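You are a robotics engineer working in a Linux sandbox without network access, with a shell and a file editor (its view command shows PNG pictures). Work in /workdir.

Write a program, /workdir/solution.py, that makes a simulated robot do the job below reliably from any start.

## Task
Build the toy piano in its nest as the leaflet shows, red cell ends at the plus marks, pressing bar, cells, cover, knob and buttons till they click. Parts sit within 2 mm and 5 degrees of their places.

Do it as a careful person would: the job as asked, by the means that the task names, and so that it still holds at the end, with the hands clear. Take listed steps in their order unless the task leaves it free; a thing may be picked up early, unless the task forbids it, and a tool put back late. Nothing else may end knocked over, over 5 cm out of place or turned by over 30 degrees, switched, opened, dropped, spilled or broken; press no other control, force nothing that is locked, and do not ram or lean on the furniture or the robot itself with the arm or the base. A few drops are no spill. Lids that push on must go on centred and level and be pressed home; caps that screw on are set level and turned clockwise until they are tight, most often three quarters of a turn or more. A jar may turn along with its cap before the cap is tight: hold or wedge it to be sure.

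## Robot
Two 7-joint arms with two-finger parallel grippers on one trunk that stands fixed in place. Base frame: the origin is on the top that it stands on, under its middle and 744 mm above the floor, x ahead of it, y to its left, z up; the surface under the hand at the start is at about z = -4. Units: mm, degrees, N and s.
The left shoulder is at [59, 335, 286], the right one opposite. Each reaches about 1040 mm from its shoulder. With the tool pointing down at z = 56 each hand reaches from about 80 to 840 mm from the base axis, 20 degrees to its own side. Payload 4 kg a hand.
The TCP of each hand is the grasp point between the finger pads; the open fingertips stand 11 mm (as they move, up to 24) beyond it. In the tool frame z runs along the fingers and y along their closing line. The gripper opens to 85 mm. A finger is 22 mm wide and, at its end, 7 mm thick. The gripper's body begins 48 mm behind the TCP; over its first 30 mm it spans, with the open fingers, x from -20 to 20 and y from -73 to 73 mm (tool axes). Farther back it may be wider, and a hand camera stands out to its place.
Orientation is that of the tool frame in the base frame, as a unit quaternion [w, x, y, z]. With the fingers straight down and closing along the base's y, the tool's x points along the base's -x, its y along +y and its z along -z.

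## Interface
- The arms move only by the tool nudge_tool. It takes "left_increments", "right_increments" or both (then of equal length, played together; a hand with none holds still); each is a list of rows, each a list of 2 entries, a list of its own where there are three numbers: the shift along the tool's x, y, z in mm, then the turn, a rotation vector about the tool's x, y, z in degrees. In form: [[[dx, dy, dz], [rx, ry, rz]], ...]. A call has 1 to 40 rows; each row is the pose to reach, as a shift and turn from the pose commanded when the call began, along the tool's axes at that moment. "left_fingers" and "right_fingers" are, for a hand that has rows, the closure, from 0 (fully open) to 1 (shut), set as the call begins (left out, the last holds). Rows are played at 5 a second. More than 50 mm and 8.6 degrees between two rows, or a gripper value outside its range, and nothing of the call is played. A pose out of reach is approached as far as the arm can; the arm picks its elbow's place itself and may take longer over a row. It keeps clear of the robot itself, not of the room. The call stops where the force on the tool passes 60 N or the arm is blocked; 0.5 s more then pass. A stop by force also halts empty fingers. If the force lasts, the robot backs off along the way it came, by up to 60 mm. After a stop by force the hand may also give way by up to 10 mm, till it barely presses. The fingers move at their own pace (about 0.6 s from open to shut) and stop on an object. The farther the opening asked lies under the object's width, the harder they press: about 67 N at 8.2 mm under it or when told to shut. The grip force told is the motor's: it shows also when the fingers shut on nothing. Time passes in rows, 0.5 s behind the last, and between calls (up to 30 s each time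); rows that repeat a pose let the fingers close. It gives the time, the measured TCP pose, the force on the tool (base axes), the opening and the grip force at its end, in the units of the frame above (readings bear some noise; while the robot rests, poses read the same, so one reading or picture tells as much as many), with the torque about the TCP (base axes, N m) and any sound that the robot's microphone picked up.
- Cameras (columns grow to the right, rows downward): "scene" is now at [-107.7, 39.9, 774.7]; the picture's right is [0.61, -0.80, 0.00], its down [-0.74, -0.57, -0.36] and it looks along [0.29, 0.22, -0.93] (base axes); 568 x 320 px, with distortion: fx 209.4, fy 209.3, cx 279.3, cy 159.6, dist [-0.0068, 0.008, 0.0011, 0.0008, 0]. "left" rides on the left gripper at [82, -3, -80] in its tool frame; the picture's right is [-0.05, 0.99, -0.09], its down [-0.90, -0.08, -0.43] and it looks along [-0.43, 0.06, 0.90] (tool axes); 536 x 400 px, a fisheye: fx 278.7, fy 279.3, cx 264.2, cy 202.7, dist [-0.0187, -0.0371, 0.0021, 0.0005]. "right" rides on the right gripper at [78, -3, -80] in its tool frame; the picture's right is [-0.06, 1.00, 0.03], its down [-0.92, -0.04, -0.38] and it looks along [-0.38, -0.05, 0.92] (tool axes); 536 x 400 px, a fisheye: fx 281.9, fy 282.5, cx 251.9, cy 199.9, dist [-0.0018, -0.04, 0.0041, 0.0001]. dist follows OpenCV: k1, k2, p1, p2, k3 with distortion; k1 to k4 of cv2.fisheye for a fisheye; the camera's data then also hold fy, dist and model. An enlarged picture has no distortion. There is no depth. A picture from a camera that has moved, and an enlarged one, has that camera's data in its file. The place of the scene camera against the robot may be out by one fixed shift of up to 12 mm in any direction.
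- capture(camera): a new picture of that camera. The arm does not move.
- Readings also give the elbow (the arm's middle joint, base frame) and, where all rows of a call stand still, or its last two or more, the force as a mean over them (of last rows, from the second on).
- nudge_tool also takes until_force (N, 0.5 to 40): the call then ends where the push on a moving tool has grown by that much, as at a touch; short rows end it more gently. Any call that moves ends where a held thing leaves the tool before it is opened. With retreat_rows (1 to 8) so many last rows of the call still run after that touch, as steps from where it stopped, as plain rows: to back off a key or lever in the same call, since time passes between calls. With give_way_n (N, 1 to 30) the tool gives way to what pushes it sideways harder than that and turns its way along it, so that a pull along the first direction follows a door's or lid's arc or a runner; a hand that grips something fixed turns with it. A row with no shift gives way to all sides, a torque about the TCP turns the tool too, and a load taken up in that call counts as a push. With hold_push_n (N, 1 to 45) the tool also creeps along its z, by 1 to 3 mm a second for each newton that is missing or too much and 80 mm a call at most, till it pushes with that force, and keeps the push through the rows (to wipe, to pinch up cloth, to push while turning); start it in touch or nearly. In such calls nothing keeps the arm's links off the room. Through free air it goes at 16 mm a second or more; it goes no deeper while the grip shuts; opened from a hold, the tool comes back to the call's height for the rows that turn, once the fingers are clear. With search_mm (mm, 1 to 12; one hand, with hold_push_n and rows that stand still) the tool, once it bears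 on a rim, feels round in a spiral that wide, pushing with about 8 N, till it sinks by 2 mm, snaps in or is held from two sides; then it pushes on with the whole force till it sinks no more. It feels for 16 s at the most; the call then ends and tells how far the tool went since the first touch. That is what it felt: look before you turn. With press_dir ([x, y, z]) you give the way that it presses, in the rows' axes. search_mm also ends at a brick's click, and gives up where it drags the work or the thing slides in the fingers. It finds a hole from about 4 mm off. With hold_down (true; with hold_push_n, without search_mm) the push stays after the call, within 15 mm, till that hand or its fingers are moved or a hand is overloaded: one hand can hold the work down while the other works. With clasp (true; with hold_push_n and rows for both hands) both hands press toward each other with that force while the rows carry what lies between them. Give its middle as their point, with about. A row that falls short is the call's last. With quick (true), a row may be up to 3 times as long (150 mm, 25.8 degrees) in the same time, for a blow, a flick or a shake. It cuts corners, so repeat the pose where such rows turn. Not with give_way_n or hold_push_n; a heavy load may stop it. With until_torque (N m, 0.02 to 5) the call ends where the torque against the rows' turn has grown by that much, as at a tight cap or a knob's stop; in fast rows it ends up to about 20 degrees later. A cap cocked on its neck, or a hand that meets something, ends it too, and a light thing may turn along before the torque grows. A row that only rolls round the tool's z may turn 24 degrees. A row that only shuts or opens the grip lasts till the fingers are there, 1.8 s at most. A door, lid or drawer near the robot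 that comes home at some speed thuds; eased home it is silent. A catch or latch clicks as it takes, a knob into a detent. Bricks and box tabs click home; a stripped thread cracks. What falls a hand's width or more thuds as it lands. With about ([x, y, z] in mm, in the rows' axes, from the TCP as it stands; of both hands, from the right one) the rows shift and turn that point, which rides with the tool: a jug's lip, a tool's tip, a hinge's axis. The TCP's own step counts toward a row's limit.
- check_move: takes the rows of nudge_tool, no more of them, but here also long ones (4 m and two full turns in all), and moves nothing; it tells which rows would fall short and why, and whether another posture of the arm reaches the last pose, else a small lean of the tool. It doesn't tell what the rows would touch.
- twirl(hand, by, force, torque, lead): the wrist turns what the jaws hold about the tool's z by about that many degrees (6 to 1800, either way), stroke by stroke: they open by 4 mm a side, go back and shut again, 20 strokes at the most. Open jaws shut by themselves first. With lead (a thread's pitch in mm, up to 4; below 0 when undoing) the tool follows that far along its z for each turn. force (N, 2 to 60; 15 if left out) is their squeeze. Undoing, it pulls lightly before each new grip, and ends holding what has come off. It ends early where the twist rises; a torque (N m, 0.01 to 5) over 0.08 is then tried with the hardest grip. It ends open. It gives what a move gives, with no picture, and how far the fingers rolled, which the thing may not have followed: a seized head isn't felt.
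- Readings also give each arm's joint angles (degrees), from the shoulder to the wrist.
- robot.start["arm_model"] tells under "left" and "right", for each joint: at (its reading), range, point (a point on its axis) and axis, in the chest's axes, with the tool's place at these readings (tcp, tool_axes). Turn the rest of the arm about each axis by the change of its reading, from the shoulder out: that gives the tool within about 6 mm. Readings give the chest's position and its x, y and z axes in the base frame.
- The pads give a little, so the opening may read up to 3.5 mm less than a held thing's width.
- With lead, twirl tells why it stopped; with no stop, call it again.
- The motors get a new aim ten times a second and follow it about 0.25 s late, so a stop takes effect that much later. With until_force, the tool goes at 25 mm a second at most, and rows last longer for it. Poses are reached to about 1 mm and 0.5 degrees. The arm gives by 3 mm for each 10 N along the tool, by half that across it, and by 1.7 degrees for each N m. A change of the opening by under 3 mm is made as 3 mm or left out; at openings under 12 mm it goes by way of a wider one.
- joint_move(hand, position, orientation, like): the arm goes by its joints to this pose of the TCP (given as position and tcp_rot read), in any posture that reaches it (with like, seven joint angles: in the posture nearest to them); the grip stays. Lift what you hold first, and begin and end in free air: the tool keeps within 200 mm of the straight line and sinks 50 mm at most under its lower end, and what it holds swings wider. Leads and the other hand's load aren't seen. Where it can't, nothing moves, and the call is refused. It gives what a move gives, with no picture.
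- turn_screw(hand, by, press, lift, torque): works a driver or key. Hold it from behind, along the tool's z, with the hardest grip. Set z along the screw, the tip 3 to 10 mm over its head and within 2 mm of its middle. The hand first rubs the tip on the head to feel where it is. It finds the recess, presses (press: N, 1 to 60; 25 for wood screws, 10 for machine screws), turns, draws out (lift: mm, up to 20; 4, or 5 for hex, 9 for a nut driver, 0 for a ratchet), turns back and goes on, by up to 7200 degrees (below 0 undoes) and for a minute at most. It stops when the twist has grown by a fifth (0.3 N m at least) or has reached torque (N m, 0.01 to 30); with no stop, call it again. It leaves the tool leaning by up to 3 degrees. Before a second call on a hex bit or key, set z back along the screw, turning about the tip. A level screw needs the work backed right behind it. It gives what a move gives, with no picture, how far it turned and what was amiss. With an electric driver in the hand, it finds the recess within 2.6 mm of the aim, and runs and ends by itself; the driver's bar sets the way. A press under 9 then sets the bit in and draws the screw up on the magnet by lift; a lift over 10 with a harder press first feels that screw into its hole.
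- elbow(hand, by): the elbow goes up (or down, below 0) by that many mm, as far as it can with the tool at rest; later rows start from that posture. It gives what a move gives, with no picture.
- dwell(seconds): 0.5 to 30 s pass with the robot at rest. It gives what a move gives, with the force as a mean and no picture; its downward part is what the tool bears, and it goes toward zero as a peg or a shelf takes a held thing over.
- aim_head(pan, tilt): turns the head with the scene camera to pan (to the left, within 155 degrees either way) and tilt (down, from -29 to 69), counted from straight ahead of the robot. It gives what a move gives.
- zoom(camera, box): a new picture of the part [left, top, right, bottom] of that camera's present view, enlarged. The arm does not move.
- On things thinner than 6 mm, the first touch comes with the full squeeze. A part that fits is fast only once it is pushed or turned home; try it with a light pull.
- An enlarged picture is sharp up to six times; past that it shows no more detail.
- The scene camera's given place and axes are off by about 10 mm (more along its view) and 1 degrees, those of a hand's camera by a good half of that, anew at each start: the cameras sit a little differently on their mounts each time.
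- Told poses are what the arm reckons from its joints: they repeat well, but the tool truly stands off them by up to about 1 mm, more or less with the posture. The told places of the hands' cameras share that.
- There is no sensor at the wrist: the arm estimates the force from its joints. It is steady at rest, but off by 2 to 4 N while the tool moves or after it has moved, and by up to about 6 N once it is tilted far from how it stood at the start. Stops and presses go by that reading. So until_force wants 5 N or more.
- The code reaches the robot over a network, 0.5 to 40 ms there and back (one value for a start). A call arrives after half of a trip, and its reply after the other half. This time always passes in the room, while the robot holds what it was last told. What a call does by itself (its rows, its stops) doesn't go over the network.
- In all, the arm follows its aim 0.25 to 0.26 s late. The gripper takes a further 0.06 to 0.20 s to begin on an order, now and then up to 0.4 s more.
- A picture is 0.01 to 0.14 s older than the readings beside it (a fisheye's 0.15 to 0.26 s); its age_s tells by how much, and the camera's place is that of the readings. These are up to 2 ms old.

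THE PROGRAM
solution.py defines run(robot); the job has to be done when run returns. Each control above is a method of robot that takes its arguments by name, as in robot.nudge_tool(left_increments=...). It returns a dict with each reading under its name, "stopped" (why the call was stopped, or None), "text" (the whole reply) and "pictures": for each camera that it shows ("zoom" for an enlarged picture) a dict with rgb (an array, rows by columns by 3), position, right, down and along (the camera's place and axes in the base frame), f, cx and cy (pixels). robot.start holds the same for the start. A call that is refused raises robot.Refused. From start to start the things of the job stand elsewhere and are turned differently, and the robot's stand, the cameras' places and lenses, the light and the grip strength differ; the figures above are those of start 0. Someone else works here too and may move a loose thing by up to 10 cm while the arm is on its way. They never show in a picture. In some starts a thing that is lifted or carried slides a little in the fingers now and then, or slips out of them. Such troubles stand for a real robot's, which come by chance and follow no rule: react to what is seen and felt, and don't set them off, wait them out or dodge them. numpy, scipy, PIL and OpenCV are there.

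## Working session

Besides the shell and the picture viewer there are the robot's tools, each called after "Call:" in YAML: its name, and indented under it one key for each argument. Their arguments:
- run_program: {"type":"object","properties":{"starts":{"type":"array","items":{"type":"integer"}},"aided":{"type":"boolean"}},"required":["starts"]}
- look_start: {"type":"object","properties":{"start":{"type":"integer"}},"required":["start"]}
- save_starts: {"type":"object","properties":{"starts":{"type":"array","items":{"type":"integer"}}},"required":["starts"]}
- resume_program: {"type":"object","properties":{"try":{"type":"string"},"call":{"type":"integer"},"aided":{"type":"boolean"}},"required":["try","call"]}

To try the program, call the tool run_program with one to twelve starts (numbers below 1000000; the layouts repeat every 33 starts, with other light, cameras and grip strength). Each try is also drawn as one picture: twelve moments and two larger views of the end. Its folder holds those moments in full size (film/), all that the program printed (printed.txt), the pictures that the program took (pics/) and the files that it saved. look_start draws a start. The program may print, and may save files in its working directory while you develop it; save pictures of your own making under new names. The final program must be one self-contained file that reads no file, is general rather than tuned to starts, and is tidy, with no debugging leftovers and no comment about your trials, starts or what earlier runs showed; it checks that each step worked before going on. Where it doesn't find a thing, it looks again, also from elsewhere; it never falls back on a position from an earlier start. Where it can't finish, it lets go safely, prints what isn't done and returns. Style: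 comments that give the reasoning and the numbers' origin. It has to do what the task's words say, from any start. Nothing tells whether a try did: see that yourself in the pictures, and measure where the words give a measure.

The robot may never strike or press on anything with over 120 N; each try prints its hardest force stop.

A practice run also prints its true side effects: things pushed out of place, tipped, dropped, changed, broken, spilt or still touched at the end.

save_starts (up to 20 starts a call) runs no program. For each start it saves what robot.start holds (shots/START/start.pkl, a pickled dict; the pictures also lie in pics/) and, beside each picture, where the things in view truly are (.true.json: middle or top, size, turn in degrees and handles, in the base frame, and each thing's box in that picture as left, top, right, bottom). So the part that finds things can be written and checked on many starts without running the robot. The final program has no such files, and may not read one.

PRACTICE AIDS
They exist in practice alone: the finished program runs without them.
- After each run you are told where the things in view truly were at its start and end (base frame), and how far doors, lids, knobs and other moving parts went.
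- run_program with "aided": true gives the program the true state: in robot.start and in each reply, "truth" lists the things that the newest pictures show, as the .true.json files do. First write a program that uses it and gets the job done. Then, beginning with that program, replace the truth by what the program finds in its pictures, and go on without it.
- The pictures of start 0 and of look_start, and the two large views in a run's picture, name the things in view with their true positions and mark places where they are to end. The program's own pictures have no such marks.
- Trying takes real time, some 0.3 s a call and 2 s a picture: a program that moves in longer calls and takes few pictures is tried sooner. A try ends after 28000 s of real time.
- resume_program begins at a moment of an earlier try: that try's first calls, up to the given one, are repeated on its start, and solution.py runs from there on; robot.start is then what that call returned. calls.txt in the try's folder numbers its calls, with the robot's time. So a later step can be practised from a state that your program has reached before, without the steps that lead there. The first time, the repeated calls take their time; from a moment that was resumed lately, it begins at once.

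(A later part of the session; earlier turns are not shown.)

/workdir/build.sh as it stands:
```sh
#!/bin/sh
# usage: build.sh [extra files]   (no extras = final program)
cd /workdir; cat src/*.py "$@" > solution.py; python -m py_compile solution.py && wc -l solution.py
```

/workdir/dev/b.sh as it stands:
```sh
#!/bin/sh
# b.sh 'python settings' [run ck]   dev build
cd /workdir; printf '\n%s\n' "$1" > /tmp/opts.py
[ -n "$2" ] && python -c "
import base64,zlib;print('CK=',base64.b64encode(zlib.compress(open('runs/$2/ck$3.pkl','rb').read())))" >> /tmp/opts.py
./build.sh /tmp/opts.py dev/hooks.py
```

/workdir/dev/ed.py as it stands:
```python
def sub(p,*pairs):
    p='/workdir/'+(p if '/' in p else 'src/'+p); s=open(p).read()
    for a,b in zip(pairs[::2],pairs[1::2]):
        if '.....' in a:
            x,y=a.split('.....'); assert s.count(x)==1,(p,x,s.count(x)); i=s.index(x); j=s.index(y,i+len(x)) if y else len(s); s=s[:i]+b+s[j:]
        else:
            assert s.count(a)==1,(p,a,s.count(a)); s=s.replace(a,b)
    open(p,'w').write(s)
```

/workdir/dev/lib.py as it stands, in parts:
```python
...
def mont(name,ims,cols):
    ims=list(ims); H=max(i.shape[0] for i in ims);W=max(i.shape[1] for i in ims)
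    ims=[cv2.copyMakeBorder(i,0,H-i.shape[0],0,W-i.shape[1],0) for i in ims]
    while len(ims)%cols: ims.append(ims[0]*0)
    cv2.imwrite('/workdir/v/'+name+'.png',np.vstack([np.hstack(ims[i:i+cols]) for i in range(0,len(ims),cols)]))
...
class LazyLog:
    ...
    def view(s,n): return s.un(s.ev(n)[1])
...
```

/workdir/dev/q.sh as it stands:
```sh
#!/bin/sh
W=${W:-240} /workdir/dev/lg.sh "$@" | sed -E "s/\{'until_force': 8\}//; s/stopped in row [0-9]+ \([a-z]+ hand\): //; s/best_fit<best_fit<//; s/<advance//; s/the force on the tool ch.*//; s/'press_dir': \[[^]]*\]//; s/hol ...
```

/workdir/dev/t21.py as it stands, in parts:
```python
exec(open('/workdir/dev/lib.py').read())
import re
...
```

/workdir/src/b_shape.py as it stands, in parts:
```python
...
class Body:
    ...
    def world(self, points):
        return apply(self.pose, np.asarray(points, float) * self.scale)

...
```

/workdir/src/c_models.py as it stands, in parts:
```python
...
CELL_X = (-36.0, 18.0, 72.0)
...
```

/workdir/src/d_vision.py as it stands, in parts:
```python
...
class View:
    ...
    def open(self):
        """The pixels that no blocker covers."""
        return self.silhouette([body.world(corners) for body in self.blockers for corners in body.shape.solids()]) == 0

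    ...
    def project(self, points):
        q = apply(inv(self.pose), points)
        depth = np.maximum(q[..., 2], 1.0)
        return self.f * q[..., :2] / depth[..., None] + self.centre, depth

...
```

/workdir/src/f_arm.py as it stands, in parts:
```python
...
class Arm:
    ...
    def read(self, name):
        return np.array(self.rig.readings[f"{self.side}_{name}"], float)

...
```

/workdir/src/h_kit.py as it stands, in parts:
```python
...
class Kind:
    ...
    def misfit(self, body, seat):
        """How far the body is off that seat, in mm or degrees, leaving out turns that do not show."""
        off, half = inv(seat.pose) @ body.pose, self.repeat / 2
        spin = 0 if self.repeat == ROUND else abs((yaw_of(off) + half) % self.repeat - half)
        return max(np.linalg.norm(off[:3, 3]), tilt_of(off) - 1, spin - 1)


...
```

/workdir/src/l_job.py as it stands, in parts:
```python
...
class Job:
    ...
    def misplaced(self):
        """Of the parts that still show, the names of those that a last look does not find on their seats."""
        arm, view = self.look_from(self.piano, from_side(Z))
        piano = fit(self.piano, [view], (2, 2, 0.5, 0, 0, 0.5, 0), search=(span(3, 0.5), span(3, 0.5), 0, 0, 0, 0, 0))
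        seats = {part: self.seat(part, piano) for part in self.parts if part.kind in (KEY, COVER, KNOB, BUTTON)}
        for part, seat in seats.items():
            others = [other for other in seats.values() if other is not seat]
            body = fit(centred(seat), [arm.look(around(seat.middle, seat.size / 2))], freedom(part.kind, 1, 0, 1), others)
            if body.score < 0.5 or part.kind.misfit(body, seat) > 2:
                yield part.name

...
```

```bash
cd /workdir && awk '($1>1189 && $1<1308)' runs/047_start247/dev.txt | grep -v "fit#" | sed -E "s/ +/ /g; s/\{'until_force': 8\}//; s/'press_dir': \[[^]]*\]//" | cut -c1-150 | head -60
```

```text
1189.6 c605 nudge r release<insert<advance 4 p [263.6, 386.8, 53.3] F [3.3, -0.2, 2.3] o 17.2 0.1 q [66, 70, -20, 36, 14, 66, 26] 
1189.6 TRY ck605 cell 3 
1193.0 c606 nudge r fly<travel<survey 13 p [250.6, 260.8, 263.9] F [3.9, 0.1, -0.2] o 84.8 0.1 q [67, 48, -14, 42, 10, 91, -4] 
1193.0 view 161 right survey<next_sighting<advance
1193.0 spot 161 cell 3 0.29[273 115] 0.82[262 392] 0.83[262 392]
1196.4 c608 nudge r fly<travel<survey 9 p [251.4, 260.1, 264.4] F [0.7, 1.2, -0.1] o 84.8 0.0 q [56, 33, -28, 76, 21, 54, -14] 
1196.4 view 162 right survey<next_sighting<advance
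1196.4 spot 162 cell 3 0.30[272 114] 0.80[262 393] 0.72[250 445]
1200.3 c610 nudge r fly<travel<survey 11 p [424.1, 170.9, 264.2] F [0.9, 0.6, 3.0] o 84.8 0.1 q [40, 32, -23, 76, 17, 54, -11] 
1200.3 view 163 right survey<next_sighting<advance
1200.3 spot 163 cell 3 0.31[278 115] 0.31[256 398]
1204.8 c612 nudge r fly<travel<survey 16 p [268.5, -176.1, 265.0] F [1.3, -1.7, -0.5] o 84.8 0.0 q [0, -3, -33, 117, -2, 65, 82] 
1204.8 view 164 right survey<next_sighting<advance
1209.7 c614 nudge r fly<park<travel 14 p [384.7, -517.2, 290.9] F [0.9, 0.5, 1.6] o 84.8 0.1 q [-31, 10, -1, 98, 0, 71, 79] 
1213.6 c615 nudge r fly<park<travel 13 p [138.9, -782.9, 310.6] F [2.6, -0.5, 0.7] o 84.8 0.2 q [-66, 22, 21, 80, -7, 80, 86] 
1218.0 c616 nudge l fly<travel<survey 18 p [96.4, 872.5, 285.4] F [-0.1, 0.7, -0.1] o 85.2 0.1 q [-67, 34, 25, 66, -3, 81, 25] 
1222.1 c617 nudge l fly<travel<survey 18 p [60.7, 949.6, 263.5] F [0.7, 0.6, 1.4] o 85.2 0.1 q [-62, 50, 50, 51, -17, 85, -72] 
1223.8 c618 elbow l travel<survey<next_sighting 0 p [60.6, 949.6, 263.8] F [0.2, 0.6, 1.1] o 85.2 0.1 q [-71, 46, 25, 51, 2, 84, -82] {'left hand out 
1224.9 c619 nudge l move<fly<travel 3 p [59.8, 950.3, 264.9] F [0.4, 0.2, 0.9] o 85.2 0.0 q [-70, 46, 25, 51, 2, 83, -82] 
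1224.9 view 165 left survey<next_sighting<advance
1228.9 c621 nudge l fly<travel<survey 15 p [60.1, 589.9, 262.8] F [-0.5, 0.7, 0.3] o 85.2 0.0 q [-41, -3, 25, 122, 22, 68, -114] 
1228.9 view 166 left survey<next_sighting<advance
1228.9 spot 166 cell 3 0.40[257 435]
1232.5 c623 nudge l fly<travel<survey 12 p [315.6, 306.1, 265.0] F [0.1, 0.8, -0.9] o 85.2 0.0 q [5, 6, -16, 112, 13, 77, -144] 
1235.2 c624 nudge l fly<travel<survey 11 p [140.2, 83.1, 263.8] F [-0.1, 1.7, 0.0] o 85.2 0.0 q [45, 15, -42, 106, 14, 84, -175] 
1236.8 c625 elbow l travel<survey<next_sighting 0 p [140.1, 83.1, 263.9] F [-0.4, 1.2, 0.4] o 85.2 0.1 q [63, 12, -20, 106, 9, 82, -168] {'left hand o
1238.0 c626 nudge l move<fly<travel 3 p [139.8, 82.2, 263.7] F [-0.4, 1.2, 0.5] o 85.2 0.1 q [63, 12, -20, 106, 9, 83, -168] 
1238.0 view 167 left survey<next_sighting<advance
1238.0 spot 167 cell 3 0.32[269 111]
1243.1 c628 nudge l fly<travel<survey 16 p [352.3, 206.8, 263.6] F [-0.8, 1.2, 0.8] o 85.2 0.0 q [19, 14, -1, 100, -3, 80, -69] 
1247.7 c629 nudge l fly<travel<survey 16 p [388.3, 682.4, 265.6] F [-0.5, 1.0, 0.8] o 85.2 0.0 q [-53, 30, 6, 76, -17, 83, 49] 
1252.0 c630 nudge l fly<travel<survey 15 p [250.6, 920.7, 263.8] F [-0.5, 0.3, -0.3] o 85.2 0.0 q [-81, 45, 2, 51, -22, 85, 93] 
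1252.0 view 168 left survey<next_sighting<advance
1256.7 c632 nudge l fly<travel<survey 18 p [478.9, 547.9, 266.1] F [-0.1, 0.9, 0.5] o 85.2 0.0 q [-37, 18, -4, 94, -9, 59, 50] 
1260.6 c633 nudge l fly<travel<survey 17 p [534.7, 176.3, 263.4] F [0.1, 0.5, 0.7] o 85.2 0.0 q [4, 16, -17, 100, 8, 44, -6] 
1260.6 view 169 left survey<next_sighting<advance
1265.3 c635 nudge l fly<park<travel 13 p [448.9, 569.0, 288.7] F [0.3, 1.4, -1.0] o 85.2 0.0 q [-26, 15, 6, 94, -1, 62, -1] 
1269.2 c636 nudge l fly<park<travel 13 p [138.4, 782.7, 308.7] F [0.1, 0.6, 0.4] o 85.2 0.1 q [-62, 22, 27, 81, -10, 80, 9] 
1273.9 c637 nudge r fly<travel<look_from 19 p [559.6, -321.7, 215.3] F [1.9, -1.6, 1.7] o 84.8 0.1 q [12, 30, 17, 84, -9, 67, -38] 
1278.0 c638 nudge r fly<travel<look_from 18 p [260.9, 161.9, 140.8] F [2.2, -1.4, -0.1] o 84.8 0.0 q [80, 40, 21, 83, -15, 60, -135] 
1278.0 view 170 right look_from<inspect<advance
1278.0 spot 170 cell 3 0.49[274 111] 0.52[274 111]
1278.0 spot 170 cell 3 0.47[274 111]
1278.0 PLAN cell 3 [273.43 111.59 1.99] tilt 1 right Grip [0 0] 14.3 0 0 4 
1281.4 c640 nudge r fly<travel<take 9 p [274.4, 110.6, 69.0] F [1.6, 0.4, 1.6] o 22.4 0.0 q [74, 41, 17, 97, -17, 44, -122] 
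1283.4 c641 nudge r move<feel<take 7  p [273.9, 110.5, 46.4] F [1.5, -0.1, 0.6] o 22.4 0.1 q [74, 43, 16, 98, -18, 40, -122] 
1283.4 view 171 right take<advance<install
1285.0 c643 nudge r move<feel<take 5  p [273.5, 111.5, 35.0] F [1.5, -0.5, 2.4] o 22.4 0.1 q [75, 45, 17, 97, -17, 41, -122] 
1287.0 c644 nudge r move<feel<take 7  p [273.4, 111.7, 22.7] F [0.9, 0.5, 1.4] o 22.4 0.0 q [74, 46, 16, 97, -18, 40, -122] 
1288.5 c645 nudge r grip<close_on<take 3 p [273.5, 111.8, 22.9] F [0.9, 0.6, 1.7] o 13.3 46.5 q [74, 46, 16, 97, -18, 40, -122] 
1293.6 c646 nudge r fly<travel<insert 22 p [272.7, 339.3, 86.3] F [1.6, -0.3, -0.5] o 13.3 47.0 q [77, 69, 20, 30, -19, 83, -144] 
1294.9 c647 nudge r move<insert<advance 4 p [273.1, 339.1, 69.0] F [2.1, 0.4, 1.7] o 13.3 47.0 q [77, 69, 20, 32, -19, 81, -144] 
1294.9 view 172 right look_over<measure<insert
1294.9 view 173 right measure<insert<advance
1297.0 c650 nudge r move<feel<insert 6  p [273.2, 340.8, 53.1] F [0.0, -1.5, 1.2] o 13.3 46.9 q [77, 70, 19, 34, -19, 77, -143] 
1297.0 view 174 right look_over<measure<insert
1297.0 view 175 right measure<insert<advance
1298.4 c653 nudge r move<insert<advance 3 p [272.8, 341.1, 50.5] F [1.3, -2.2, 0.2] o 13.3 46.3 q [76, 74, 20, 24, -18, 85, -145] 
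1300.6 c654 nudge r move<feel<insert 10  p [273.4, 341.7, 41.8] F [1.1, -1.2, 2.1] o 13.3 46.6 q [76, 74, 20, 25, -18, 84, -145] STOP stopped in row 8
1302.3 c655 nudge r press<press_till_click<insert 6 {'hold_push_n': 15, } p [273.2, 342.0, 37.7] F [-0.4, -6.8, 14.4] o 13.3 46.5 q [76, 75, 20, 25, -
```

```bash
cd /workdir && for d in runs/047_* runs/048_*; do echo -n "${d#runs/} "; grep "fit#.* misplaced" $d/dev.txt | sed -E 's/.* sc ([0-9.]+) .*/\1/' | tr '\n' ' '; echo; done; cat > dev/t22.py <<'EOF'
# montage of the last look at the whole piano: t22.py runs...
import sys,glob,cv2,numpy as np
ims=[]
for d in sys.argv[1:]:
    fs=sorted(glob.glob(d+'/pics/*_zoom.png'),key=lambda f:int(f.split('/')[-1].split('_')[0]))
    im=cv2.imread(fs[-14]); h=im.shape[0]; im=cv2.resize(im[h//8:-h//8,h//8:-h//8],(330,330),interpolation=cv2.INTER_AREA)
    cv2.putText(im,d.split('start')[-1],(3,16),0,0.6,(0,255,255),2); ims.append(im)
while len(ims)%4: ims.append(ims[0]*0)
cv2.imwrite('v/a.png',np.vstack([np.hstack(ims[i:i+4]) for i in range(0,len(ims),4)]))
EOF
python3 dev/t22.py runs/047_*
```

```text
047_start241 0.75 0.91 0.86 0.94 0.90 0.89 0.88 0.85 0.93 0.75 0.98 0.95 0.89 0.95 
047_start242 0.76 0.89 0.91 0.94 0.90 0.97 0.91 0.89 0.97 0.87 0.98 0.97 0.92 1.00 
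047_start243 0.72 0.76 0.91 0.89 0.87 0.95 0.97 0.87 0.98 0.77 0.85 0.96 0.99 1.00 
047_start244 0.79 0.94 1.00 1.00 0.93 0.95 0.92 0.87 0.96 0.81 1.00 0.99 0.99 0.96 
047_start246 0.74 0.88 0.97 0.98 0.97 0.96 0.87 0.95 0.95 0.79 0.89 0.98 0.97 0.96 
047_start247 0.75 0.85 0.89 0.95 0.94 0.93 0.91 0.84 0.99 0.84 1.00 0.97 0.98 0.98 
047_start248 0.78 0.90 0.91 0.99 0.91 0.95 0.88 0.89 0.89 0.83 0.89 0.97 0.93 0.96 
047_start249 0.77 0.89 0.88 0.96 1.00 0.95 0.96 0.88 0.97 0.79 0.97 1.00 0.95 0.96 
047_start250 0.76 0.86 0.86 0.92 0.90 0.96 0.72 0.82 0.81 0.80 0.96 0.96 0.97 0.95 
047_start251 0.73 0.88 0.95 0.99 0.91 0.88 0.72 0.90 0.89 0.82 0.95 0.98 0.94 0.96 
047_start252 0.76 0.92 1.00 0.99 0.98 0.94 0.89 0.76 0.99 0.81 0.93 0.98 0.96 0.96 
048_start249 0.86 0.99 0.62 0.26 0.28 0.29 0.31 0.34 0.49 0.25 0.37 0.25 0.17 0.25 
```

View /workdir/v/a.png

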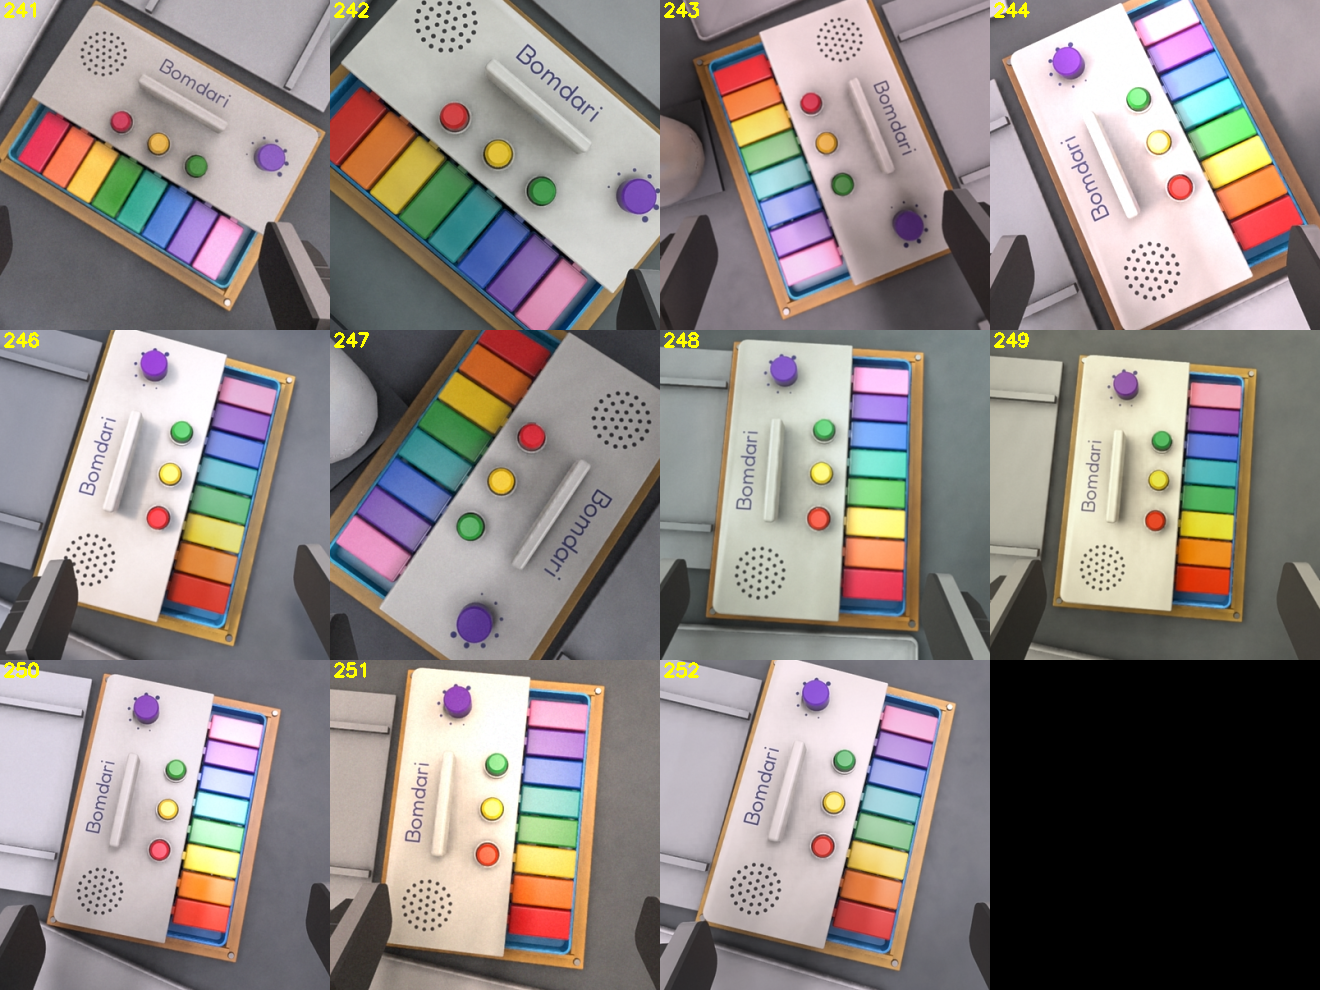

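```bash
cd /workdir && python3 - <<'EOF'
exec(open('/workdir/dev/ed.py').read())
sub('l_job.py',"if body.score < 0.5 or part.kind.misfit(body, seat) > 2:","if body.score < 0.65 or part.kind.misfit(body, seat) > 2:")
EOF
cat > dev/t23.py <<'EOF'
# for each cell, the last picture before it is pressed in (with its marks), rectified to the base frame
exec(open('/workdir/dev/lib.py').read())
import re
rows=[]
for d in sys.argv[1:]:
    r=d.split('/')[-1]; txt=open(d+'/dev.txt').read(); L=LazyLog(r); B=L.base; ims=[]
    for i,nxt in enumerate(('cell 2','cell 3','cover')):
        k=re.search(r'TRY ck\d+ '+nxt,txt)
        n=int(re.findall(r'view (\d+) \w+ measure',txt[:k.start()])[-1]); v=L.view(n)
        x,y=np.meshgrid(np.arange(-36,36,.55)+CELL_X[i],np.arange(72,18,-.55))
        uv=v.project(B.world(np.dstack([x,y,0*x]).reshape(-1,3)))[0].reshape(x.shape+(2,)).astype(np.float32)
        ims.append(cv2.remap(v.rgb[:,:,::-1].copy(),uv,None,1))
    im=np.hstack(ims); cv2.putText(im,r[-3:],(3,14),0,0.5,(0,255,255),1); rows.append(cv2.copyMakeBorder(im,0,4,0,8,0))
mont('a',rows,3)
EOF
python3 dev/t23.py runs/046_* runs/047_*
```

```text
(no output)
```

View /workdir/v/a.png

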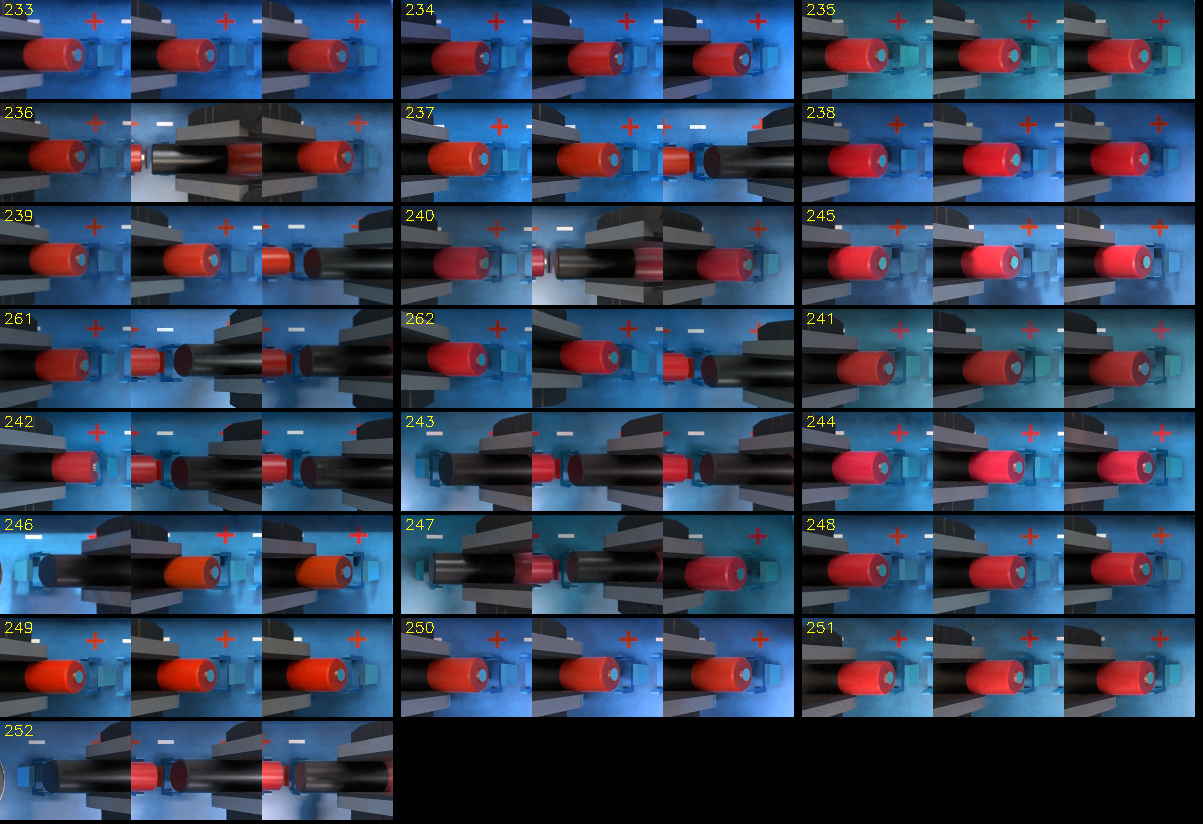

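```bash
cd /workdir && dev/b.sh ''
```

```text
2842 solution.py
```

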